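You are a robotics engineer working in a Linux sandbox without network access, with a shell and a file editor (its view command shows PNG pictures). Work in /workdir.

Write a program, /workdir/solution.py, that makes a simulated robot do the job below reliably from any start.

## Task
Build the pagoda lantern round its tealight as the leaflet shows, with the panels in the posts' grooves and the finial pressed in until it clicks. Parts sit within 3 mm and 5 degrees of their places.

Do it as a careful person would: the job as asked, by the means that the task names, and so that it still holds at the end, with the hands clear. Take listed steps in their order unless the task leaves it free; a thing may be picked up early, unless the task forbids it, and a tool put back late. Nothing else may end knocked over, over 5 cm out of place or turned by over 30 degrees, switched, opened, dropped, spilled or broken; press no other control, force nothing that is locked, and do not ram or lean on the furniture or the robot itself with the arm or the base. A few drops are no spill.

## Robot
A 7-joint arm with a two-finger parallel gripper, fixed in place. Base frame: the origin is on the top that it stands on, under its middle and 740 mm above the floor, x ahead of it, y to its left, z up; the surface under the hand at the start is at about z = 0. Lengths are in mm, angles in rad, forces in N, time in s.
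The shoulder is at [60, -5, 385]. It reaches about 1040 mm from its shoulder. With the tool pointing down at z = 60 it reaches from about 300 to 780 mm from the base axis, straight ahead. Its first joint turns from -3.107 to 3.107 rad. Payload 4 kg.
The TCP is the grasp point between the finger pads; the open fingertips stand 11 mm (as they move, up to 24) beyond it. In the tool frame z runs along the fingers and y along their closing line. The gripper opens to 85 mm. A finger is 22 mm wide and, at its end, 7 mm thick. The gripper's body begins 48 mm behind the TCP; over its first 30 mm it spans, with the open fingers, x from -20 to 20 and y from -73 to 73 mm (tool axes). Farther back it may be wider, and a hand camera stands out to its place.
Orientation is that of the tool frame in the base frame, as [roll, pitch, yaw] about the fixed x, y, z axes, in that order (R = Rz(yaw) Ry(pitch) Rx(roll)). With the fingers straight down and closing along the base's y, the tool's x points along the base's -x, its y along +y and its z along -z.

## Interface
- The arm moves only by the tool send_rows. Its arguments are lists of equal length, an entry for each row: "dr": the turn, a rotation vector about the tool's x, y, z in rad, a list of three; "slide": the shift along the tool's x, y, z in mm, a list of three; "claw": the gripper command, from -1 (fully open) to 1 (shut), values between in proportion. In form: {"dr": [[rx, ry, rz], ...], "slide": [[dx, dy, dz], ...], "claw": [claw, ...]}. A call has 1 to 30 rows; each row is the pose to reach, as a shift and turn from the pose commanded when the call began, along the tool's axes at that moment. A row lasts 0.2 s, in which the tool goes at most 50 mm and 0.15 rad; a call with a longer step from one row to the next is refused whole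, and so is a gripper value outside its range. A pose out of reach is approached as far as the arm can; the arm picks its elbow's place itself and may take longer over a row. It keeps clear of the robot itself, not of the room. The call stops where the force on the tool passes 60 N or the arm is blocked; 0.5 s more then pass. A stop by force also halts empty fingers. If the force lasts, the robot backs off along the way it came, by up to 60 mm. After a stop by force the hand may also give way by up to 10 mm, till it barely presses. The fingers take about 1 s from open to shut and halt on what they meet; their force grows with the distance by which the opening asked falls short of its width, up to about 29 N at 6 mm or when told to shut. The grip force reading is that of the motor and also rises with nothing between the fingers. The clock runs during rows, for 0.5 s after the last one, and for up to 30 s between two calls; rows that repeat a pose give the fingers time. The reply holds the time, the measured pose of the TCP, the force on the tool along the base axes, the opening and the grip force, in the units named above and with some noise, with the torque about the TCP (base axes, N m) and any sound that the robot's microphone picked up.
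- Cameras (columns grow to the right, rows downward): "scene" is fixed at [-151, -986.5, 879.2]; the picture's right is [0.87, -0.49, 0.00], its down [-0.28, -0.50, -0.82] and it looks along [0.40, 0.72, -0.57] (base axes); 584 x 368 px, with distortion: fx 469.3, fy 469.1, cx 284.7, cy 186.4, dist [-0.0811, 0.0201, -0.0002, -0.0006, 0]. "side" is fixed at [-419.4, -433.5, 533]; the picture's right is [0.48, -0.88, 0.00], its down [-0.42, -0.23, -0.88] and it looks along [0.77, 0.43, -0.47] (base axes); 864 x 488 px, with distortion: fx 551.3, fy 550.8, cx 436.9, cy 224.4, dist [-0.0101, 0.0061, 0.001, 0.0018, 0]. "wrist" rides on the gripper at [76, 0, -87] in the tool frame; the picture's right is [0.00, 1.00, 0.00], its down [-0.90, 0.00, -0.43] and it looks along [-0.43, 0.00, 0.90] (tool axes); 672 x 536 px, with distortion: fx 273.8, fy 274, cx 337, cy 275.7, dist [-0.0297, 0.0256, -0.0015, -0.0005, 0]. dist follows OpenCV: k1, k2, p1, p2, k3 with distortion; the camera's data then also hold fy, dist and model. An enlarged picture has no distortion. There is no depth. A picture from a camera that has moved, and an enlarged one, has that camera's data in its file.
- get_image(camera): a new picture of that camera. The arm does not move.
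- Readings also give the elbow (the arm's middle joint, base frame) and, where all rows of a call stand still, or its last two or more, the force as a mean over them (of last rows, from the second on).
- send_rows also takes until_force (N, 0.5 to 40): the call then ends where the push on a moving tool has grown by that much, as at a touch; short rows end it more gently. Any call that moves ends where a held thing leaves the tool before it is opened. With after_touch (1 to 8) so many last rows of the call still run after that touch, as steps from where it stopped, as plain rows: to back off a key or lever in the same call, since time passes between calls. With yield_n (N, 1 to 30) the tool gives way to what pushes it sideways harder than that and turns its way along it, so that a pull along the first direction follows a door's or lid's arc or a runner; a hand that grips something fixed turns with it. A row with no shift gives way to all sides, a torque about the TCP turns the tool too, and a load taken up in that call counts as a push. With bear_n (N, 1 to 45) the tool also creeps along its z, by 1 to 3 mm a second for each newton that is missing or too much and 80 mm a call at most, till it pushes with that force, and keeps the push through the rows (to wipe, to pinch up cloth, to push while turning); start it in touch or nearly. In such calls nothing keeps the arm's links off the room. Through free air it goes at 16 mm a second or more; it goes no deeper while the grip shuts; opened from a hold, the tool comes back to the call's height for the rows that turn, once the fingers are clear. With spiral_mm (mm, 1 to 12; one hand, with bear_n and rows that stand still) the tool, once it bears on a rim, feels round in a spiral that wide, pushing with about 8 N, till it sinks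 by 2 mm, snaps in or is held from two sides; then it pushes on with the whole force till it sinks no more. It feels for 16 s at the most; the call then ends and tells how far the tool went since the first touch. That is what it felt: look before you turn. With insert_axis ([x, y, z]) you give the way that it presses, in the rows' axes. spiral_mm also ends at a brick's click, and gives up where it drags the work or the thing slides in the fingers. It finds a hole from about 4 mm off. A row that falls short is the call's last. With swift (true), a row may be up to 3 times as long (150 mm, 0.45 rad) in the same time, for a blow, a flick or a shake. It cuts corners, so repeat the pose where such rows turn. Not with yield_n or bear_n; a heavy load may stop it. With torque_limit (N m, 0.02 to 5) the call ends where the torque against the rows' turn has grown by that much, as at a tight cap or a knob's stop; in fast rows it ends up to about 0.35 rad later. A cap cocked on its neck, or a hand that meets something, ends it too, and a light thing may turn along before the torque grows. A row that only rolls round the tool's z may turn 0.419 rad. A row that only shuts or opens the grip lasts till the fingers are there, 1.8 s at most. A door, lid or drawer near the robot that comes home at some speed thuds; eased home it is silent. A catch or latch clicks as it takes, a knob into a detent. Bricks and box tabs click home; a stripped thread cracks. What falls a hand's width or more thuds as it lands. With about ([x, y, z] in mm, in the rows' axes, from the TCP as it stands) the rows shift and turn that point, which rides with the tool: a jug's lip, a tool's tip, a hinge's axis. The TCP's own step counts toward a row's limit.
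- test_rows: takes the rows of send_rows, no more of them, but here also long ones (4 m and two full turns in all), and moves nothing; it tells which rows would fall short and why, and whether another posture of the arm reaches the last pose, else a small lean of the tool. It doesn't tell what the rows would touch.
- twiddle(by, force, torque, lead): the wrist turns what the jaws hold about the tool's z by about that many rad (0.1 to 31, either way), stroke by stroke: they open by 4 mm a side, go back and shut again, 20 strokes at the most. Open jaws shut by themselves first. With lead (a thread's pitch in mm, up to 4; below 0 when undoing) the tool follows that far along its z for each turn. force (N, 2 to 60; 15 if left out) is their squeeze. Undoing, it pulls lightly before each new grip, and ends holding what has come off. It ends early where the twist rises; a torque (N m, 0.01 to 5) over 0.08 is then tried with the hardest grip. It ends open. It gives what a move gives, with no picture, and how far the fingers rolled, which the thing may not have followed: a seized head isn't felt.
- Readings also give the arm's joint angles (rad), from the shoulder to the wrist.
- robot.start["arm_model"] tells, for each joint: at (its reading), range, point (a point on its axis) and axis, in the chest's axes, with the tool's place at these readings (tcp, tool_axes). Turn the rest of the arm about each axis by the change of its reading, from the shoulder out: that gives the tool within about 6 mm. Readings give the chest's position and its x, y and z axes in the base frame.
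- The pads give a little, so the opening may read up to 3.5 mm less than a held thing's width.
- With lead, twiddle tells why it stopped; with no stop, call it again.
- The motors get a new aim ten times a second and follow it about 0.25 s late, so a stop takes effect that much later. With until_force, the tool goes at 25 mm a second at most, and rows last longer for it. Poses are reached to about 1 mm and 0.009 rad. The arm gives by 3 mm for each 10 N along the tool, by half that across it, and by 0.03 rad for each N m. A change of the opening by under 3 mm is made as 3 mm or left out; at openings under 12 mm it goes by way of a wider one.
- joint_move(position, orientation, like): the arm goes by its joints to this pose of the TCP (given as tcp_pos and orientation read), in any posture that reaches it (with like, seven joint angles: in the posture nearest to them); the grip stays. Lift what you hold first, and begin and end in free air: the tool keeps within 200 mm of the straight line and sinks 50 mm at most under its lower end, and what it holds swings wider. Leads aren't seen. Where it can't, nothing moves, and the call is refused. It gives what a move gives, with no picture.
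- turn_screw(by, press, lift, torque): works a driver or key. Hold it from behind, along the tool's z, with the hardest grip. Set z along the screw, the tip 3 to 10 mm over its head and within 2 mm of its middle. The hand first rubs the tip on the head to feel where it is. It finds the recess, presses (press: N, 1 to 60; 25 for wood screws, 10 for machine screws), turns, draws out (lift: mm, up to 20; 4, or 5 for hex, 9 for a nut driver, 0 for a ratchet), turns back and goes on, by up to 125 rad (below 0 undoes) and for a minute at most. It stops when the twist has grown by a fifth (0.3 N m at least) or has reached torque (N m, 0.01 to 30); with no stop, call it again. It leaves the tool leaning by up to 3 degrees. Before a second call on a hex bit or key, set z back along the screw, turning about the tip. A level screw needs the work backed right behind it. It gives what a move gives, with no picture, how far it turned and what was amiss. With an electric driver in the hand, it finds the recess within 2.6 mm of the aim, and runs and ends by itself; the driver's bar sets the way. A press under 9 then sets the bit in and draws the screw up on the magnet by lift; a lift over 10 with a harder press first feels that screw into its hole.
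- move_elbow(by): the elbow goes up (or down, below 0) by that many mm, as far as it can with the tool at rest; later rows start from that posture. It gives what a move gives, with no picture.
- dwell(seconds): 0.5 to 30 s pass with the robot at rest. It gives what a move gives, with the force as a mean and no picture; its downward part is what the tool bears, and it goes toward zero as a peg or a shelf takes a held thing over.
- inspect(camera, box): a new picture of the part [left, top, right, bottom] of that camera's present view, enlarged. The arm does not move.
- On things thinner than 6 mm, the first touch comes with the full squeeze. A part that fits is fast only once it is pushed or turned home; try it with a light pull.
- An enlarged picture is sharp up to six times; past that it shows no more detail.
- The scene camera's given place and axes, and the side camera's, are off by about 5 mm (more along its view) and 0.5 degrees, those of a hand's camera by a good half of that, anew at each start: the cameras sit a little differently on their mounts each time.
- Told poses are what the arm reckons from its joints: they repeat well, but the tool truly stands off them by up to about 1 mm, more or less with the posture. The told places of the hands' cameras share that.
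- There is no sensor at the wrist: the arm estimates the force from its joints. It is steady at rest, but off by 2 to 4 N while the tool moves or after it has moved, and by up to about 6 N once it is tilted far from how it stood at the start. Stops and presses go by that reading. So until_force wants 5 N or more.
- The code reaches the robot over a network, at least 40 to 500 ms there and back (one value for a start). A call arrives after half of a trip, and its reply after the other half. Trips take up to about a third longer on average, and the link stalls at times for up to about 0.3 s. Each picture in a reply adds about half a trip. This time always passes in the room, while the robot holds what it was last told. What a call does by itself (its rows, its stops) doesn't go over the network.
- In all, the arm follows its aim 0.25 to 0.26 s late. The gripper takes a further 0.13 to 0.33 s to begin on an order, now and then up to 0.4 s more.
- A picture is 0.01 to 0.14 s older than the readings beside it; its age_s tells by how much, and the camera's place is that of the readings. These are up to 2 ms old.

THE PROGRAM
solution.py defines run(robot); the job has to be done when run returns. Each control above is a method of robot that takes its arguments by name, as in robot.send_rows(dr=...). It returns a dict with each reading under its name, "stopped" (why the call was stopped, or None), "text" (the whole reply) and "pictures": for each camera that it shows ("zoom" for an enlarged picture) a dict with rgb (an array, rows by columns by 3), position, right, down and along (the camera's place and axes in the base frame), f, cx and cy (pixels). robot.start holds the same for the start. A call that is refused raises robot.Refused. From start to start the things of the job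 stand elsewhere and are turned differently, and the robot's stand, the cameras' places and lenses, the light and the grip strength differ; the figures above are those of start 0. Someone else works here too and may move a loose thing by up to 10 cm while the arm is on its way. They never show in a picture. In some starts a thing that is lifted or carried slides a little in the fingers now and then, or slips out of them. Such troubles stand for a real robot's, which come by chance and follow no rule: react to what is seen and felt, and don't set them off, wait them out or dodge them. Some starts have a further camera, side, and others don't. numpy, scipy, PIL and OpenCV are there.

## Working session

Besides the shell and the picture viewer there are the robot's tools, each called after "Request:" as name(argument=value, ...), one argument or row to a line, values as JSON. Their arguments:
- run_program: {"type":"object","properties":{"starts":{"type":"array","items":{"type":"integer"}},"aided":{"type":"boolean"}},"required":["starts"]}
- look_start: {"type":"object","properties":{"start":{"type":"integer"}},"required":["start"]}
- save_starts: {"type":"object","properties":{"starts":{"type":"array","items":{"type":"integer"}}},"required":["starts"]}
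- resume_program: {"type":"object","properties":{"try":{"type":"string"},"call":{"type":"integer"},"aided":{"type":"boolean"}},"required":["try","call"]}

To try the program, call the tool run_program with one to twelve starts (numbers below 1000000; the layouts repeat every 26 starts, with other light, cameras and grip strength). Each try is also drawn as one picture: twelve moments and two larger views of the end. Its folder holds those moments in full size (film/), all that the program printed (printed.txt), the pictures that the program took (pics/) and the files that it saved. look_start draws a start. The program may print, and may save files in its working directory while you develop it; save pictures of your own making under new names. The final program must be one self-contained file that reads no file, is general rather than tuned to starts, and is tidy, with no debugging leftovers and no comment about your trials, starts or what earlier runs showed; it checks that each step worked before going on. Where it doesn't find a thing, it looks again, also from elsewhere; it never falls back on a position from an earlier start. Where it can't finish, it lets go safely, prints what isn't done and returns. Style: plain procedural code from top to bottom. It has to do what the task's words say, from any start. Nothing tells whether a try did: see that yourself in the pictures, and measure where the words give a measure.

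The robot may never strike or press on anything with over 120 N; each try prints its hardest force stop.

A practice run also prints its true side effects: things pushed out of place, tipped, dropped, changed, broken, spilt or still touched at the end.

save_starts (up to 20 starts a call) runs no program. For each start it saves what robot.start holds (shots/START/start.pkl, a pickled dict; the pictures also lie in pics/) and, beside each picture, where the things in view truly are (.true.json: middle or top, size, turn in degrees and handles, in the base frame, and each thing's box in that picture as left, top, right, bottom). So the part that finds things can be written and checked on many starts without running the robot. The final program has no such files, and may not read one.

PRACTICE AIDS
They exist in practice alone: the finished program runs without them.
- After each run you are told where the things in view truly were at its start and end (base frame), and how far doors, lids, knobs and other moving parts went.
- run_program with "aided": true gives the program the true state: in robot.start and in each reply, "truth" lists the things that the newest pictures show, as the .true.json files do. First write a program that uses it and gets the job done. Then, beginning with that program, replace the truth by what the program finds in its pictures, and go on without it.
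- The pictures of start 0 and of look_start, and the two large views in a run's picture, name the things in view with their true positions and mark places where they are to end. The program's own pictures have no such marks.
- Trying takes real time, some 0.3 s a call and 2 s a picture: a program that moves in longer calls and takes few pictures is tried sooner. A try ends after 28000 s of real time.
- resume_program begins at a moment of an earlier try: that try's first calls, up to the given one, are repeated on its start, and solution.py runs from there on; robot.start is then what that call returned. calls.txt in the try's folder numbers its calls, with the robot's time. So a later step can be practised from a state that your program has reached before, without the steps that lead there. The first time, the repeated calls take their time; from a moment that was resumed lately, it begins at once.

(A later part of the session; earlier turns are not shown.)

Request:
run_program(
  starts=[0,13],
  aided=true,
)

```text
start 0: the program ran to its end; ended at 1061 s after 430 calls; force stops 0; side effects: pagoda roof was dropped, not set down; pagoda post was dropped, not set down; pagoda post was dropped, not set down; picture: runs/031_start0/film.png
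truly, at the start (base frame, mm): lantern plinth middle [427.0, 152.0, 12.0], turned -95.0 degrees; battery tealight middle [302.0, -365.0, 17.0], turned -46.0 degrees; grooved post middle [775.0, 287.0, 66.0], turned -135.0 degrees; fretwork panel middle [651.0, 390.0, 57.0], turned -135.0 degrees; grooved post middle [737.0, 249.0, 66.0], turned -135.0 degrees; fretwork panel middle [572.0, 310.0, 57.0], turned -135.0 degrees; grooved post middle [699.0, 211.0, 66.0], turned -135.0 degrees; fretwork panel middle [708.0, 333.0, 57.0], turned -135.0 degrees; grooved post middle [660.0, 173.0, 66.0], turned -135.0 degrees; fretwork panel middle [629.0, 254.0, 57.0], turned -135.0 degrees; large roof middle [218.0, 61.0, 27.0], turned -138.0 degrees; upper storey middle [468.0, -255.0, 25.0], turned 151.0 degrees; small roof middle [89.0, -285.0, 23.0], turned -66.0 degrees; brass finial middle [533.0, -130.0, 10.0], turned 32.0 degrees
truly, at the end (base frame, mm): lantern plinth middle [427.0, 152.0, 12.0], turned -95.0 degrees; battery tealight middle [208.0, -336.0, 17.0], turned -33.0 degrees; grooved post middle [758.0, 288.0, 47.0], turned -134.0 degrees; fretwork panel middle [605.0, 434.0, 16.0], turned -137.0 degrees; grooved post middle [735.0, 269.0, 84.0], turned -139.0 degrees; fretwork panel middle [650.0, 331.0, 30.0], turned -48.0 degrees; grooved post middle [661.0, 232.0, 74.0], turned -123.0 degrees; fretwork panel middle [841.0, 340.0, 15.0], turned -74.0 degrees; grooved post middle [655.0, 190.0, 84.0], turned -136.0 degrees; fretwork panel middle [628.0, 255.0, 57.0], turned -135.0 degrees; large roof middle [230.0, 79.0, 27.0], turned -145.0 degrees; upper storey middle [520.0, -259.0, 21.0], turned 108.0 degrees; small roof middle [54.0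, -292.0, 23.0], turned -69.0 degrees; brass finial middle [496.0, -211.0, 10.0], turned 26.0 degrees
Not done: data

start 13: the program ran to its end; ended at 1382 s after 513 calls; force stops 0; side effects: none; picture: runs/031_start13/film.png
truly, at the start (base frame, mm): lantern plinth middle [466.0, 44.0, 12.0], turned 54.0 degrees; battery tealight middle [507.0, -180.0, 17.0], turned -105.0 degrees; grooved post middle [704.0, 216.0, 66.0], turned -135.0 degrees; fretwork panel middle [581.0, 319.0, 57.0], turned -135.0 degrees; grooved post middle [666.0, 178.0, 66.0], turned -135.0 degrees; fretwork panel middle [501.0, 240.0, 57.0], turned -135.0 degrees; grooved post middle [628.0, 140.0, 66.0], turned -135.0 degrees; fretwork panel middle [637.0, 262.0, 57.0], turned -135.0 degrees; grooved post middle [590.0, 102.0, 66.0], turned -135.0 degrees; fretwork panel middle [558.0, 183.0, 57.0], turned -135.0 degrees; large roof middle [280.0, -105.0, 27.0], turned 132.0 degrees; upper storey middle [82.0, -401.0, 25.0], turned -32.0 degrees; small roof middle [-4.0, -288.0, 23.0], turned -173.0 degrees; brass finial middle [319.0, -271.0, 10.0], turned -152.0 degrees
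truly, at the end (base frame, mm): lantern plinth middle [466.0, 44.0, 12.0], turned 54.0 degrees; battery tealight middle [508.0, -221.0, 13.0], turned 142.0 degrees; grooved post middle [716.0, 297.0, 8.0], turned -136.0 degrees; fretwork panel middle [592.0, 295.0, 30.0], turned -137.0 degrees; grooved post middle [725.0, 184.0, 8.0], turned -48.0 degrees; fretwork panel middle [502.0, 240.0, 57.0], turned -135.0 degrees; grooved post middle [649.0, 147.0, 84.0], turned -139.0 degrees; fretwork panel middle [554.0, 184.0, 67.0], turned -45.0 degrees; grooved post middle [592.0, 152.0, 35.0], turned 162.0 degrees; fretwork panel middle [558.0, 182.0, 57.0], turned -135.0 degrees; large roof middle [284.0, -112.0, 27.0], turned 128.0 degrees; upper storey middle [-13.0, -386.0, 21.0], turned -123.0 degrees; small roof middle [-5.0, -288.0, 23.0], turned -173.0 degrees; brass finial middle [411.0, -315.0, 10.0], turned -126.0 degrees
Not done: data
```

```bash
cd /workdir && ls dev dev/src && wc -l dev/src/*.py && ls runs | tail -20
```

```text
dev:
aid.py
build.sh
dims.py
drop.py
dropdata.py
ev.sh
fv.py
good_023.py
good_026.py
good_030.py
lg.sh
lib0.py
maps.py
meas.py
off.py
resume.sh
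rp.py
sheet.py
src
src_028
st.py
sub.py
surv.py
t1.py
t10.py
t11.py
t12.py
t13.py
t14.py
t15.py
t16.py
t2.py
t3.py
t4.py
t5.py
t6.py
t7.py
t8.py
t9.py
why.py
x1.py

dev/src:
10_base.py
20_models.py
30_vision.py
40_room.py
50_arm.py
55_spot.py
60_find.py
70_handle.py
80_run.py
89_log.py
   80 dev/src/10_base.py
  162 dev/src/20_models.py
  299 dev/src/30_vision.py
  104 dev/src/40_room.py
  273 dev/src/50_arm.py
  139 dev/src/55_spot.py
  266 dev/src/60_find.py
  380 dev/src/70_handle.py
  232 dev/src/80_run.py
   89 dev/src/89_log.py
 2024 total
027_start15
027_start16
027_start17
027_start18
028_start19
028_start20
028_start21
028_start23
028_start24
028_start3
028_start5
028_start6
029_start11
029_start5
030_start11
030_start12
030_start20
030_start5
031_start0
031_start13
```

```bash
cd /workdir && cat dev/src/10_base.py dev/src/20_models.py
```

```text
"""Build the pagoda lantern: tealight, posts, panels, large roof, upper storey, small roof, finial.

Lengths are in mm and angles in degrees unless a name says otherwise. A pose is a 4 x 4 matrix in
the base frame. A part's own frame has its origin in the middle of its foot and z upward.
"""
from collections import namedtuple
from itertools import product

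import cv2
import numpy as np
from scipy import ndimage, optimize
from scipy.spatial.transform import Rotation

S = {}


# ---------------------------------------------------------------- poses

def pose(x=0.0, y=0.0, z=0.0, yaw=0.0, pitch=0.0, roll=0.0):
    T = np.eye(4)
    T[:3, :3] = Rotation.from_euler('xyz', [roll, pitch, yaw], degrees=True).as_matrix()
    T[:3, 3] = x, y, z
    return T


def twist(d):
    """The pose of a shift d[:3] and a rotation vector d[3:] in rad."""
    T = np.eye(4)
    T[:3, :3] = Rotation.from_rotvec(d[3:]).as_matrix()
    T[:3, 3] = d[:3]
    return T


def untwist(T):
    return np.r_[T[:3, 3], Rotation.from_matrix(T[:3, :3]).as_rotvec()]


def inv(T):
    return np.linalg.inv(T)


def apply(T, points):
    return np.asarray(points, float) @ T[:3, :3].T + T[:3, 3]


def shifted(T, d):
    T = T.copy()
    T[:3, 3] += d
    return T


def raised(T, dz):
    return shifted(T, (0, 0, dz))


def heading(v):
    return float(np.degrees(np.arctan2(v[1], v[0])))


def wrap(angle, period=360.0):
    return (angle + period / 2) % period - period / 2


def norm(v):
    return np.linalg.norm(v, axis=-1)


def tilt(T):
    return float(np.degrees(np.arccos(np.clip(T[2, 2], -1, 1))))


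def turn_between(a, b):
    """The rotation vector that takes one unit vector to another."""
    axis = np.cross(a, b)
    return axis / (norm(axis) + 1e-12) * np.arctan2(norm(axis), a @ b)


def hand_pose(point, yaw, lean):
    """Fingers down, the camera's side toward yaw; a positive lean lowers the camera's side."""
    return pose(*point, yaw, lean, 180)


# ---------------------------------------------------------------- the kit's shapes
# An edge is a row: point, direction, the normals of its two faces, its rounding, and its kind.
# PLAIN edges show as a change of shade, OUTLINE edges also change colour where they bound the
# part in the picture, RIM edges always change colour toward their second face, and SMOOTH
# edges show only where they bound the part.

PLAIN, OUTLINE, RIM, SMOOTH = range(4)
X, Y, Z = np.eye(3)

PLINTH_TOP, SOCKET_AT, SOCKET_FLOOR, RECESS_FLOOR = 24.0, 44.1, 8.0, 18.0
POST_LENGTH, PANEL_WIDTH, PANEL_HEIGHT = 116.0, 79.0, 98.0
RACK_FLOOR, RACK_TOP = 8.0, 26.0
FINIAL_BALL = 21.3


def edge(points, face_a, face_b, kind, step=2.0, rounding=0.0):
    points = np.array(points, float)
    along = np.r_[0, np.cumsum(norm(np.diff(points, axis=0)))]
    count = max(1, int(round(along[-1] / step)))
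    ends = np.array([np.interp(np.linspace(0, along[-1], count + 1), along, c) for c in points.T]).T
    way = np.diff(ends, axis=0)
    rest = np.r_[face_a, face_b, rounding, kind]
    return np.hstack([(ends[1:] + ends[:-1]) / 2, way / norm(way)[:, None], np.tile(rest, (count, 1))])


def repeated(rows, times):
    """The edges together with their copies turned round the part's axis."""
    rows = np.vstack(rows)
    copies = []
    for k in range(times):
        copy = rows.copy()
        copy[:, :12] = apply(pose(yaw=360.0 * k / times), rows[:, :12].reshape(-1, 3)).reshape(-1, 12)
        copies.append(copy)
    return np.vstack(copies)


def moved(rows, d):
    return rows + np.r_[d, np.zeros(11)]


def square(half, z, face_a, face_b, kind, step=2.0, rounding=0.0):
    end = half - 0.8
    return repeated([edge([(half, -end, z), (half, end, z)], face_a, face_b, kind, step, rounding)], 4)


def circle(radius, z, face_a, face_b, kind, count, rounding=0.0):
    return repeated([edge([(radius, -0.1, z), (radius, 0.1, z)], face_a, face_b, kind, 1, rounding)], count)


def block(half_x, half_y, low, high, x=0.0, y=0.0):
    """A box as its middle and half sizes."""
    return np.array([x, y, (low + high) / 2, half_x, half_y, (high - low) / 2])


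def plinth_model():
    socket = moved(square(8.5, PLINTH_TOP, Z, -X, RIM, 1.5), (SOCKET_AT, SOCKET_AT, 0))
    return dict(edges=np.vstack([square(68, PLINTH_TOP, Z, X, RIM, 3), repeated([socket], 4),
                                 circle(20.15, PLINTH_TOP, Z, -X, RIM, 40)]),
                solids=[block(68, 68, 0, PLINTH_TOP)], colour='pale', turns=4)


def tealight_model(top=17.0, radius=19.0):
    flame = [(22.5, 3.75), (24.5, 3.65), (26.5, 3.2), (28.5, 2.55), (30.5, 1.8), (32.3, 0.95)]
    side = edge([(radius, 0, 1.5), (radius, 0, top - 1)], *[pose(yaw=a)[:3, 0] for a in (-3.75, 3.75)], SMOOTH, 1.5)
    return dict(edges=np.vstack([circle(radius, top, Z, X, OUTLINE, 72), circle(radius, 0.8, -Z, X, OUTLINE, 72),
                                 circle(17, top, Z, Z, PLAIN, 36), repeated([side], 48)]),
                balls=np.array(flame), solids=[block(13.4, 13.4, 0, top - 1)],
                hull=[block(19, 8, 0, top), block(8, 19, 0, top), block(15, 15, 0, top), block(4, 4, top, 33)],
                colour='pale', turns=0)


def post_model(rounding=0.9):
    rows = [edge([(8, 8, 2), (8, 8, POST_LENGTH - 2)], X, Y, OUTLINE, 2.5, rounding)]
    for z, face in ((POST_LENGTH, Z), (0, -Z)):
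        for s in (1, -1):
            rows.append(edge([(8, 3 * s, z), (8, 7 * s, z)], face, X, OUTLINE, 0.7, rounding))
            rows.append(edge([(4.8, 2 * s, z), (7, 2 * s, z)], face, -s * Y, PLAIN, 0.8, rounding))
        rows.append(edge([(4.05, -1.5, z), (4.05, 1.5, z)], face, X, PLAIN, 0.75))
    corners = [block(2.6, 2.6, 0.4, POST_LENGTH - 0.4, 5 * a, 5 * b) for a in (1, -1) for b in (1, -1)]
    return dict(edges=repeated(rows, 4), solids=corners + [block(4, 4, 0, POST_LENGTH)],
                hull=[block(8, 8, 0, POST_LENGTH)], colour='navy', turns=4)


def panel_model():
    w, h, t = PANEL_WIDTH / 2, PANEL_HEIGHT, 1.5
    rows = []
    for z, face in ((h, Z), (0, -Z)):
        rows.append(edge([(1 - w, t, z), (w - 1, t, z)], face, Y, OUTLINE, 2))
        rows.append(edge([(w, -1.0, z), (w, 1.0, z)], face, X, OUTLINE, 0.12))
    for s in (1, -1):
        rows.append(edge([(w, s * t, 1), (w, s * t, h - 1)], X, s * Y, OUTLINE, 2.5))
    return dict(edges=repeated(rows, 2), solids=[block(w, t, 0, h)], colour='pale', turns=2)


def roof_model(half, eave, sweep, neck, top, collar, hole, flare, lip, bevel=0.6, power=3.0):
    """half, eave, sweep: the eaves' half width, height and rise at the corners; neck, top, collar:
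    the collar's foot, top and half width; hole, flare: its opening's half width and chamfer."""
    u = np.linspace(-0.98, 0.98, 25)
    line = np.c_[np.full(25, half), half * u, eave + sweep * np.abs(u) ** power]
    rows = [edge(line, Z, X, RIM, half / 25),
            edge([(collar, collar, neck + 1), (collar, collar, top - 1)], X, Y, PLAIN, 2)]
    edges = np.vstack([repeated(rows, 4), square(collar, top, Z, X, PLAIN, collar / 8, bevel),
                       square(collar, neck, X, X, PLAIN, collar / 6),
                       square(hole, top - flare, Z, -X, RIM, max(hole / 8, 0.8))])
    steps = [block(collar + f * (half - collar), collar + f * (half - collar), eave - 2, eave + g * (neck - eave))
             for f, g in ((0.15, 0.7), (0.35, 0.4), (0.6, 0.15))]
    opening = hole + flare
    walls = [block((collar - opening) / 2, collar - 0.3, neck, top - 0.3, s * (collar + opening) / 2 - 0.3 * s)
             for s in (1, -1)]
    walls += [w[[1, 0, 2, 4, 3, 5]] for w in walls]
    return dict(edges=edges, solids=steps + walls + [block(half - 0.5, half - 0.5, eave - 2.5, eave - 0.5)],
                hull=steps + [block(half, half, eave - 3, eave + sweep), block(collar, collar, 0, top),
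                              block(lip, lip, 0, eave)], colour='pale', turns=4)


def storey_model(bevel=1.2):
    slope = (X + Z) / np.sqrt(2)
    rows = [edge([(21, 21, 2.5), (21, 21, 47.5)], X, Y, OUTLINE)]
    rings = [square(21 - bevel, 50, Z, slope, OUTLINE), square(21, 50 - bevel, slope, X, OUTLINE),
             square(21 - bevel, 0, -Z, slope * (1, 1, -1), OUTLINE), square(21, bevel, slope * (1, 1, -1), X, OUTLINE)]
    return dict(edges=np.vstack([repeated(rows, 4)] + rings),
                solids=[block(21, 21, bevel, 50 - bevel), block(21 - bevel, 21 - bevel, 0, 50)],
                colour='pale', turns=4)


def finial_model():
    """The finial is turned on a lathe: its outline is that of a chain of balls (height, radius)."""
    balls = [(4.2, 4), (5.6, 4), (7, 4), (FINIAL_BALL, 10.8), (36.4, 6.8), (41.3, 3.5), (43, 2.8), (44.8, 2), (47, 1.05)]
    return dict(edges=np.vstack([circle(8, 10.1, -Z, X, OUTLINE, 36), circle(2.7, 0, -Z, X, OUTLINE, 16)]),
                balls=np.array(balls, float), solids=[block(5.6, 5.6, 10.3, 14)],
                hull=[block(4, 4, 0, 10), block(9, 9, 10, 31), block(5, 5, 31, 47)], colour='gold', turns=0)


def holder_model():
    """The wooden block with a hole that is screwed to the table."""
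    return dict(edges=np.vstack([square(24, 20, Z, X, PLAIN), circle(4.8, 20, Z, -X, PLAIN, 24)]),
                solids=[block(24, 24, 0, 20)], colour='pit', turns=4)


MODELS = {'plinth': plinth_model(), 'tealight': tealight_model(), 'post': post_model(), 'panel': panel_model(),
          'large roof': roof_model(78, 11, 8.5, 39, 54, 27, 21.5, 0.6, 58.5, 0.0),
          'upper storey': storey_model(),
          'small roof': roof_model(52, 10, 6, 31, 45, 12, 4.25, 1.7, 27.5, 0.3),
          'finial': finial_model(), 'holder': holder_model()}
# The robot's stand: its plate and the head of its mast as boxes, its round parts as x, y, radius and height.
PLATE, MAST_HEAD = block(108, 177, 68, 101, 12, 43), block(55, 55, 790, 900, -35, 180)
COLUMNS = np.array([(-53, 180, 30, 900), (-53, 180, 44, 116), (0, 0, 108, 68), (60, 0, 50, 440)])
STAND = np.array([PLATE] + [block(radius, radius, 0, min(top, 300), x, y) for x, y, radius, top in COLUMNS])
KIT = {'plinth': 1, 'large roof': 1, 'small roof': 1, 'panel': 4, 'post': 4, 'upper storey': 1, 'tealight': 1, 'finial': 1}
LENGTH = {'post': POST_LENGTH, 'panel': PANEL_HEIGHT, 'upper storey': 50}  # of the parts whose ends are alike


def variants(name):
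    """The turns that leave a part looking the same."""
    turns = MODELS[name]['turns'] or 16
    return [pose(yaw=360.0 * k / turns) for k in range(turns)]


def end_for_end(name, T):
    return T @ pose(z=LENGTH[name], roll=180)
```

```bash
cd /workdir && cat dev/src/30_vision.py dev/src/40_room.py
```

```text
# ---------------------------------------------------------------- pictures

def camera_pose(raw):
    T = np.eye(4)
    T[:3, :3] = Rotation.from_matrix(np.array([raw['right'], raw['down'], raw['along']]).T).as_matrix()
    T[:3, 3] = raw['position']
    return T


def picture(raw, on_hand):
    """A picture without distortion, with the hand's pose and opening if it rode on the hand."""
    rgb, f = np.ascontiguousarray(raw['rgb'], np.uint8), float(raw['f'])
    if raw.get('dist') is not None:
        given = np.array([[f, 0, raw['cx']], [0, raw.get('fy', f), raw['cy']], [0, 0, 1]])
        wanted = np.array([[f, 0, raw['cx']], [0, f, raw['cy']], [0, 0, 1]])
        maps = cv2.initUndistortRectifyMap(given, np.array(raw['dist'], float), None, wanted, rgb.shape[1::-1], cv2.CV_32FC1)
        rgb = cv2.remap(rgb, *maps, cv2.INTER_LINEAR, borderMode=cv2.BORDER_REPLICATE)
    pic = dict(rgb=rgb.astype(np.float32), f=f, centre=np.array([raw['cx'], raw['cy']], float),
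               told=camera_pose(raw), hand=None)
    if on_hand:
        pic.update(hand=pic['told'] @ inv(S['told mount']), gap=S['gap'])
        pic['hand'][:3, 3] = S['hand'][:3, 3]
        S['hand'] = pic['hand']
    return pic


def eye(pic):
    return pic['told'] if pic['hand'] is None else pic['hand'] @ S['mount']


def project(pic, points):
    local = apply(inv(eye(pic)), points)
    depth = np.maximum(local[..., 2:], 1e-3)
    return local[..., :2] / depth * pic['f'] + pic['centre']


def within(pic, uv, border=0):
    height, width = pic['rgb'].shape[:2]
    return ((uv[..., 0] >= border) & (uv[..., 0] <= width - 1 - border)
            & (uv[..., 1] >= border) & (uv[..., 1] <= height - 1 - border))


def lookup(image, uv):
    u = np.clip(np.rint(uv[..., 0]), 0, image.shape[1] - 1).astype(np.intp)
    v = np.clip(np.rint(uv[..., 1]), 0, image.shape[0] - 1).astype(np.intp)
    return image[v, u]


def step_up(value, low, high):
    return np.clip((value - low) / (high - low), 0, 1)


def tones(pic):
    """Warmth and yellowness of each pixel, measured against the table's wood."""
    if 'tones' not in pic:
        r, g, b = np.log(cv2.GaussianBlur(np.float32(pic['rgb']), (0, 0), 0.7) + 6).transpose(2, 0, 1)
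        red, blue = pic.get('wood') or S['wood']
        pic['tones'] = (r - b - red - blue, (g - b - blue) - 1.25 * (r - g - red))
    return pic['tones']


def colour(pic, name):
    """How much each pixel looks like that colour, from 0 to 1."""
    if name not in pic:
        warmth, yellow = tones(pic)
        if name == 'pale':
            found = step_up(warmth, 0.0, -0.45)
        elif name == 'blue':
            found = step_up(yellow, -0.02, -0.12) * step_up(warmth, -0.5, -0.7)
        elif name == 'navy':
            found = step_up(yellow, -0.08, -0.3) * step_up(warmth, 0.0, -0.3)
        elif name == 'pit':
            grey = pic['rgb'].mean(axis=2).astype(np.uint8)
            wood = cv2.blur((warmth > -0.3).astype(np.float32), (21, 21))
            found = step_up(grey / (cv2.medianBlur(grey, 21) + 1.0), 0.8, 0.5) * step_up(wood, 0.7, 0.9)
        else:
            found = step_up(yellow, 0.12, 0.3) * step_up(warmth, -0.35, -0.1)
        pic[name] = found.astype(np.float32)
    return pic[name]


def fingertip(gap):
    """How far the fingertips stand beyond the TCP at that opening."""
    return float(np.sqrt(57.5 ** 2 - (gap / 2 - 5.7) ** 2) - 33.2)


def hand_boxes(gap):
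    tip, inner = fingertip(gap), gap / 2
    boxes = [block(38, 40, -145, -70), block(20, 40, -75, -47)]
    for s in (1, -1):
        boxes += [block(11, 3.75, tip - 37.5, tip, y=s * (inner + 3.75)),
                  block(9, 4, tip - 37.5, tip - 6, y=s * (inner + 10)),
                  block(19.5, 16, -75, tip - 37, y=s * (inner + 16.5)),
                  block(14, 20, -90, tip - 45, y=s * min(inner + 26, 53))]
    return boxes


def corners(boxes):
    signs = np.array([(a, b, c) for a in (-1, 1) for b in (-1, 1) for c in (-1, 1)])
    return boxes[:, None, :3] + boxes[:, None, 3:] * signs


def fill_box(image, pic, box, value):
    """Paint a box, given by its corners, into an image of the picture's size."""
    if (apply(inv(eye(pic)), box)[:, 2] > 5).all():
        cv2.fillConvexPoly(image, cv2.convexHull(np.rint(project(pic, box)).astype(np.int32)), float(value))
    return image


def unmasked(pic):
    """1 where the picture shows the room and 0 where it shows the hand or the robot's stand."""
    mask = np.ones(pic['rgb'].shape[:2], np.float32)
    for box in corners(STAND):
        fill_box(mask, pic, box, 0)
    if pic['hand'] is not None:
        for box in apply(pic['hand'], corners(np.array(hand_boxes(pic['gap'])[1:]) + (0, 0, 0, 2, 2, 2))):
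            fill_box(mask, pic, box, 0)
    return mask


def hidden(origin, points, T, boxes, margin):
    """Which points are hidden from the origin by these boxes, which stand at pose T."""
    if not len(points) or not len(boxes):
        return np.zeros(len(points), bool)
    back, boxes = inv(T), np.array(boxes)
    start = apply(back, origin)
    way = (apply(back, points) - start)[:, None]
    way = np.where(np.abs(way) < 1e-9, 1e-9, way)
    half = np.maximum(boxes[:, 3:] + margin, 0.05)
    a, b = (boxes[:, :3] - half - start) / way, (boxes[:, :3] + half - start) / way
    enter, leave = np.minimum(a, b).max(axis=2), np.maximum(a, b).min(axis=2)
    return ((enter < leave) & (enter < 1) & (leave > 0)).any(axis=1)


def in_sight(pic, points, others=()):
    """Which points the picture shows, with the hand and the other things (pose, boxes) in the way."""
    origin = eye(pic)[:3, 3]
    seen = within(pic, project(pic, points), 4)
    if pic['hand'] is not None:
        seen[seen] = ~hidden(origin, points[seen], pic['hand'], hand_boxes(pic['gap']), 0.4)
    for T, boxes in others:
        seen[seen] = ~hidden(origin, points[seen], T, boxes, 0.5)
    return seen


# ---------------------------------------------------------------- fitting a shape to pictures

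def ball_outlines(balls, origin):
    """Points, outward normals and directions of the outline of a chain of balls on the z axis."""
    rows = []
    for z, radius in balls:
        view = origin - z * Z
        distance = norm(view)
        view = view / distance
        a = np.cross(view, X if abs(view[0]) < 0.9 else Y)
        a /= norm(a)
        angle = np.linspace(0, 2 * np.pi, int(8 + 5 * radius), endpoint=False)[:, None]
        out = np.cos(angle) * a + np.sin(angle) * np.cross(view, a)
        rows.append(np.hstack([z * Z + radius * (out + view * radius / distance), out, np.cross(view, out)]))
    return np.vstack(rows).reshape(-1, 3, 3).transpose(1, 0, 2)


def contour(pic, model, T, others=()):
    """The model's edges as the picture should show them: the points in the part's frame, their
    pixels, their normals in the picture (outward), and whether the colour changes across them."""
    origin = apply(inv(T), eye(pic)[:3, 3])
    rows = model['edges']
    point, way, face_a, face_b, rounding, kind = *rows[:, :12].reshape(-1, 4, 3).transpose(1, 0, 2), *rows[:, 12:].T
    view = origin - point
    view /= norm(view)[:, None]
    facing_a, facing_b = (face_a * view).sum(axis=1), (face_b * view).sum(axis=1)
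    bounding = (facing_a > 0) != (facing_b > 0)
    across = np.cross(way, view)
    across /= norm(across)[:, None] + 1e-9
    between = face_a + face_b
    out = np.where(((kind == RIM) & ~bounding)[:, None], face_b - face_a, between)
    across *= np.where((across * out).sum(axis=1) < 0, -1, 1)[:, None]
    bulge = np.where(bounding[:, None], across, between / norm(between)[:, None])
    point = point + rounding[:, None] * (bulge - between)
    coloured = (kind == RIM) | ((kind != PLAIN) & bounding)
    keep = (bounding | ((facing_a > 0) & (kind != SMOOTH))) & (np.abs((way * view).sum(axis=1)) < 0.99)
    point, way, across, coloured = point[keep], way[keep], across[keep], coloured[keep]
    if 'balls' in model:
        more, out, along = ball_outlines(model['balls'], origin)
        point, way, across = np.vstack([point, more]), np.vstack([way, along]), np.vstack([across, out])
        coloured = np.r_[coloured, np.ones(len(more), bool)]
        ray = (point - origin) / norm(point - origin)[:, None]
        miss = norm(np.cross(model['balls'][:, :1] * Z - origin, ray[:, None]))
        keep = (miss > model['balls'][:, 1] - 0.1).all(axis=1)
        point, way, across, coloured = point[keep], way[keep], across[keep], coloured[keep]
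    keep = ~hidden(origin, point + 0.15 * across, np.eye(4), model['solids'], -0.1)
    keep &= in_sight(pic, apply(T, point), others)
    point, way, across, coloured = point[keep], way[keep], across[keep], coloured[keep]
    uv = project(pic, apply(T, point))
    along = project(pic, apply(T, point + 0.1 * way)) - uv
    normal = along[:, ::-1] * (1, -1) / (norm(along)[:, None] + 1e-12)
    normal *= np.where(((project(pic, apply(T, point + 0.1 * across)) - uv) * normal).sum(axis=1) < 0, -1, 1)[:, None]
    return point, uv, normal, coloured


def pixel_motion(pic, T, points):
    """How the points' pixels move with a small shift and turn of the frame T that they are given in."""
    C = inv(eye(pic)) @ T
    local = apply(C, points)
    moves = np.concatenate([np.tile(np.eye(3), (len(points), 1, 1)), np.cross(np.eye(3), points[:, None])], axis=1)
    moves = moves @ C[:3, :3].T
    depth = local[:, None, 2:]
    return (pic['f'] * (moves[..., :2] - local[:, None, :2] * moves[..., 2:] / depth) / depth).transpose(0, 2, 1)


def edge_offsets(pic, uv, normal, reach):
    """How far along each normal the nearest clear edge lies, in pixels, and how strong it is."""
    steps = np.arange(-np.ceil(reach) - 3, np.ceil(reach) + 3.1, 0.5)
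    profile = 0
    for side in (-1.2, 0, 1.2):
        at = (uv[:, None] + steps[:, None] * normal[:, None] + side * normal[:, None, ::-1] * (1, -1)).astype(np.float32)
        profile = profile + cv2.remap(pic['rgb'], at[..., 0], at[..., 1], cv2.INTER_LINEAR, borderMode=cv2.BORDER_REPLICATE) / 3
    slope = norm(ndimage.gaussian_filter1d(profile, 1.4, axis=1, order=1, mode='nearest')) * 2
    peak = (slope[:, 1:-1] >= slope[:, :-2]) & (slope[:, 1:-1] > slope[:, 2:]) & (np.abs(steps[1:-1]) <= reach)
    merit = np.where(peak, slope[:, 1:-1] * np.exp(-(steps[1:-1] / reach) ** 2), 0)
    best, row = merit.argmax(axis=1) + 1, np.arange(len(uv))
    before, at, after = slope[row, best - 1], slope[row, best], slope[row, best + 1]
    offset = steps[best] + 0.25 * np.clip((after - before) / (2 * at - before - after + 1e-6), -1, 1)
    shade = np.clip(130 / (profile.mean(axis=(1, 2)) + 10), 1, 1.8)
    return offset, np.where(merit.max(axis=1) > 0, at * shade, 0)


def edge_energy(pic, blur):
    key = ('energy', blur)
    if key not in pic:
        smooth = cv2.GaussianBlur(pic['rgb'], (0, 0), 0.8)
        gx, gy = cv2.Sobel(smooth, -1, 1, 0, scale=1 / 8), cv2.Sobel(smooth, -1, 0, 1, scale=1 / 8)
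        xx, xy, yy = (gx * gx).sum(axis=2), (gx * gy).sum(axis=2), (gy * gy).sum(axis=2)
        field = np.dstack([xx - yy, 2 * xy]) / (xx + yy + 60)[..., None]
        pic[key] = cv2.GaussianBlur(field, (0, 0), blur) * np.float32(np.hypot(blur, 1.5) / 1.5)
    return pic[key]


def search(pics, model, frame, local, spread, others):
    """The frame near this one at which the edges and colour borders of the part that stands at
    local in it agree best with the pictures."""
    rng = np.random.default_rng(0)
    centre, width = np.zeros(6), spread.copy()
    for _ in range(4):
        tries = centre + rng.uniform(-2, 2, (2500, 6)) * width
        tries[0] = centre
        merit, samples = np.zeros(len(tries)), 0
        now = frame @ twist(centre)
        for pic in pics:
            point, uv, normal, coloured = contour(pic, model, now @ local, others)
            some = rng.permutation(len(point))[:160]
            if len(some) < 6:
                continue
            point, uv, normal, coloured = point[some], uv[some], normal[some], coloured[some]
            motion = pixel_motion(pic, now, apply(local, point))
            blur = float(np.clip(np.round(0.3 * np.median(norm(np.einsum('nij,ni->nj', motion, normal) * width))), 1, 6))
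            at = (uv + np.tensordot(tries - centre, motion, (1, 2))).astype(np.float32)
            double = np.c_[normal[:, 0] ** 2 - normal[:, 1] ** 2, 2 * normal[:, 0] * normal[:, 1]]
            merit += np.minimum((lookup(edge_energy(pic, blur), at) * double).sum(axis=2), 1).sum(axis=1)
            paint = cv2.GaussianBlur(colour(pic, model['colour']), (0, 0), 0.6 * blur)
            out = normal[coloured] * (1 + blur)
            merit += 1.5 * np.maximum(lookup(paint, at[:, coloured] - out) - lookup(paint, at[:, coloured] + out), 0).sum(axis=1)
            samples += len(some)
        centre = tries[np.argmax(merit / max(samples, 1) - 0.008 * ((tries / spread) ** 2).sum(axis=1))]
        width = width * 0.42
    return frame @ twist(centre)


def fit(pics, name, T, prior, spread, others=(), coarse=True):
    """Fit a part to pictures. spread says how far it may be from T, as three shifts and three
    turns of the frame prior. Gives its pose, the share of its edges that were found, and the
    information matrix of that frame."""
    model, local = MODELS[name], inv(prior) @ T
    spread = np.r_[spread[:3], np.radians(spread[3:])]
    frame = search(pics, model, prior, local, spread, others) if coarse else prior
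    share, information = 0.0, np.diag(spread ** -2)
    for reach in (4, 3, 2.5, 2, 2):
        rows, offsets, strengths = [], [], []
        for pic in pics:
            point, uv, normal, _ = contour(pic, model, frame @ local, others)
            if len(point):
                offset, strength = edge_offsets(pic, uv, normal, reach)
                rows.append(np.einsum('nij,ni->nj', pixel_motion(pic, frame, apply(local, point)), normal))
                offsets.append(offset)
                strengths.append(strength)
        if sum(map(len, rows)) < 12:
            return T, 0.0, information
        rows, offsets, strengths = np.vstack(rows), np.concatenate(offsets), np.concatenate(strengths)
        trust, away, change = step_up(strengths, 3, 16), untwist(inv(prior) @ frame), np.zeros(6)
        for scale in (reach, 0.5 * reach, 0.35 * reach):
            weight = trust / (1 + ((offsets - rows @ change) / scale) ** 2) ** 2
            information = rows.T @ (rows * weight[:, None]) + np.diag(spread ** -2)
            change = np.linalg.solve(information, rows.T @ (weight * offsets) - away / spread ** 2)
        frame = frame @ twist(change)
        close = np.abs(offsets - rows @ change) < np.maximum(1.0, 0.25 * norm(rows[:, :3]))
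        share = float(np.mean(close & (strengths > 5)))
    return frame @ local, share, information


# ---------------------------------------------------------------- the room

CELL, MAP_CORNER, MAP_CELLS = 10.0, np.array([-400.0, -900.0, 0.0]), (140, 180, 29)


def grid_points(step, z=0.0):
    """A grid over the mapped part of the room, indexed by x, then y."""
    xs, ys = (MAP_CORNER[i] + np.arange(0, MAP_CELLS[i] * CELL, step) for i in (0, 1))
    return np.stack(np.meshgrid(xs, ys, [z], indexing='ij'), axis=-1)[:, :, 0]


def wood_colour(pic):
    """The colour of the table in front of the robot, as this camera shows it."""
    ground = grid_points(CELL).reshape(-1, 3)
    ground = ground[(ground[:, 0] > 180) & (norm(ground) < 520)]
    ground = ground[in_sight(pic, ground)]
    r, g, b = np.log(lookup(cv2.GaussianBlur(pic['rgb'], (0, 0), 1.5), project(pic, ground)) + 6).T
    warm = r - b > np.percentile(r - b, 80) - 0.25
    return float(np.median((r - g)[warm])), float(np.median((g - b)[warm]))


def bare(pic):
    """Pixels that show wood: the table, a rack or the floor."""
    if 'bare' not in pic:
        glare = step_up(cv2.blur(np.float32(pic['rgb'][..., 0]), (5, 5)), 90, 150)
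        wood = (cv2.GaussianBlur(tones(pic)[0], (0, 0), 1.0) > -0.12 - 0.14 * glare).astype(np.uint8)
        wood = cv2.morphologyEx(wood, cv2.MORPH_OPEN, np.ones((3, 3), np.uint8))
        count, labels, stats, _ = cv2.connectedComponentsWithStats(wood, connectivity=4)
        pic['bare'] = ((stats[:, cv2.CC_STAT_AREA] > 3500) & (np.arange(count) > 0))[labels]
    return pic['bare']


def map_walls(pics):
    """The distance of each map cell from the edge of the region in which wood was seen."""
    ground = grid_points(CELL)
    for pic in pics:
        uv = project(pic, ground)
        S['table'] |= within(pic, uv, 2) & lookup(bare(pic), uv)
    seen = ndimage.binary_opening(S['table'], np.ones((4, 4))) | (norm(ground) < 120)
    room = np.zeros(seen.shape, np.uint8)
    cv2.fillConvexPoly(room, cv2.convexHull(cv2.findNonZero(seen.astype(np.uint8))), 1)
    S['walls'] = ndimage.distance_transform_edt(room) * CELL - CELL


def hull(name):
    return np.array(MODELS[name].get('hull', MODELS[name]['solids']))


def box_edges(boxes, step):
    """Points along the edges of boxes, about a step apart."""
    points = []
    for box in boxes:
        axes = [np.linspace(-half, half, 2 + int(2 * half / step)) for half in box[3:]]
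        grid = np.stack(np.meshgrid(*axes), axis=-1).reshape(-1, 3)
        points.append(box[:3] + grid[(np.abs(grid) > box[3:] - 0.01).sum(axis=1) >= 2])
    return np.vstack(points)


def carve(pics):
    """Free the map's cells through which a picture shows wood or a known part, and all over bare table."""
    for pic in pics:
        cells = np.argwhere(S['filled'])
        points = MAP_CORNER + cells * CELL
        origin, shown = eye(pic)[:3, 3], unmasked(pic)
        reach = np.where(bare(pic), 1e6, 0).astype(np.float32) * shown
        for thing in S['things'] if pic['hand'] is not None else ():
            ray = origin - thing['pose'][:3, 3]
            for box in apply(thing['pose'], corners(hull(thing['name']) + (0, 0, 0, 5, 5, 3))) if ray[2] > 0.75 * norm(ray) else ():
                reach = np.maximum(reach, fill_box(np.zeros_like(reach), pic, box, norm(box - origin).max() + 15) * shown)
        uv = project(pic, points)
        free = within(pic, uv, 2) & (norm(points - origin) < lookup(cv2.erode(reach, np.ones((3, 3))), uv))
        S['filled'][tuple(cells[free].T)] = False
    S['filled'] &= S['filled'][..., :1].copy()
    solid = ndimage.binary_opening(S['filled'], np.ones((2, 2, 2)))
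    solid = np.pad(np.logical_or.accumulate(solid[..., ::-1], axis=2)[..., ::-1], ((0, 0), (0, 0), (0, 10)))
    S['distance'] = (ndimage.distance_transform_edt(~solid) * CELL).astype(np.float32)


def box_distance(points, T, boxes):
    beyond = np.abs(apply(inv(T), points)[..., None, :] - boxes[:, :3]) - boxes[:, 3:]
    return (norm(np.maximum(beyond, 0)) + np.minimum(beyond.max(axis=-1), 0)).min(axis=-1)


def stand_distance(points):
    beside = norm(points[..., None, :2] - COLUMNS[:, :2]) - COLUMNS[:, 2]
    columns = np.maximum(beside, points[..., None, 2] - COLUMNS[:, 3]).min(axis=-1)
    return np.minimum(columns, box_distance(points, np.eye(4), np.array([PLATE, MAST_HEAD])))


def room_at(points, radii, skip=()):
    """How much room balls at these points have, less a margin for how well each obstacle is known."""
    cells = np.moveaxis((points - MAP_CORNER) / CELL, -1, 0)
    room = np.minimum(ndimage.map_coordinates(S['distance'], cells, order=1, mode='nearest') - 14,
                      ndimage.map_coordinates(S['walls'], cells[:2], order=1, mode='nearest') - 10)
    room = np.minimum(room, points[..., 2] + 4)
    near = norm(points[..., :2] - (20, 50)) < 290 + radii
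    room[near] = np.minimum(room[near], stand_distance(points[near]) - 4)
    solids = [(thing['pose'], hull(thing['name'])) for thing in S['things'] if not any(thing is s for s in skip)]
    for T, boxes in solids + S['racks']:
        near = norm(points - T[:3, 3]) < 160 + radii
        room[near] = np.minimum(room[near], box_distance(points[near], T, boxes))
    return np.minimum(room - radii, 40)
```

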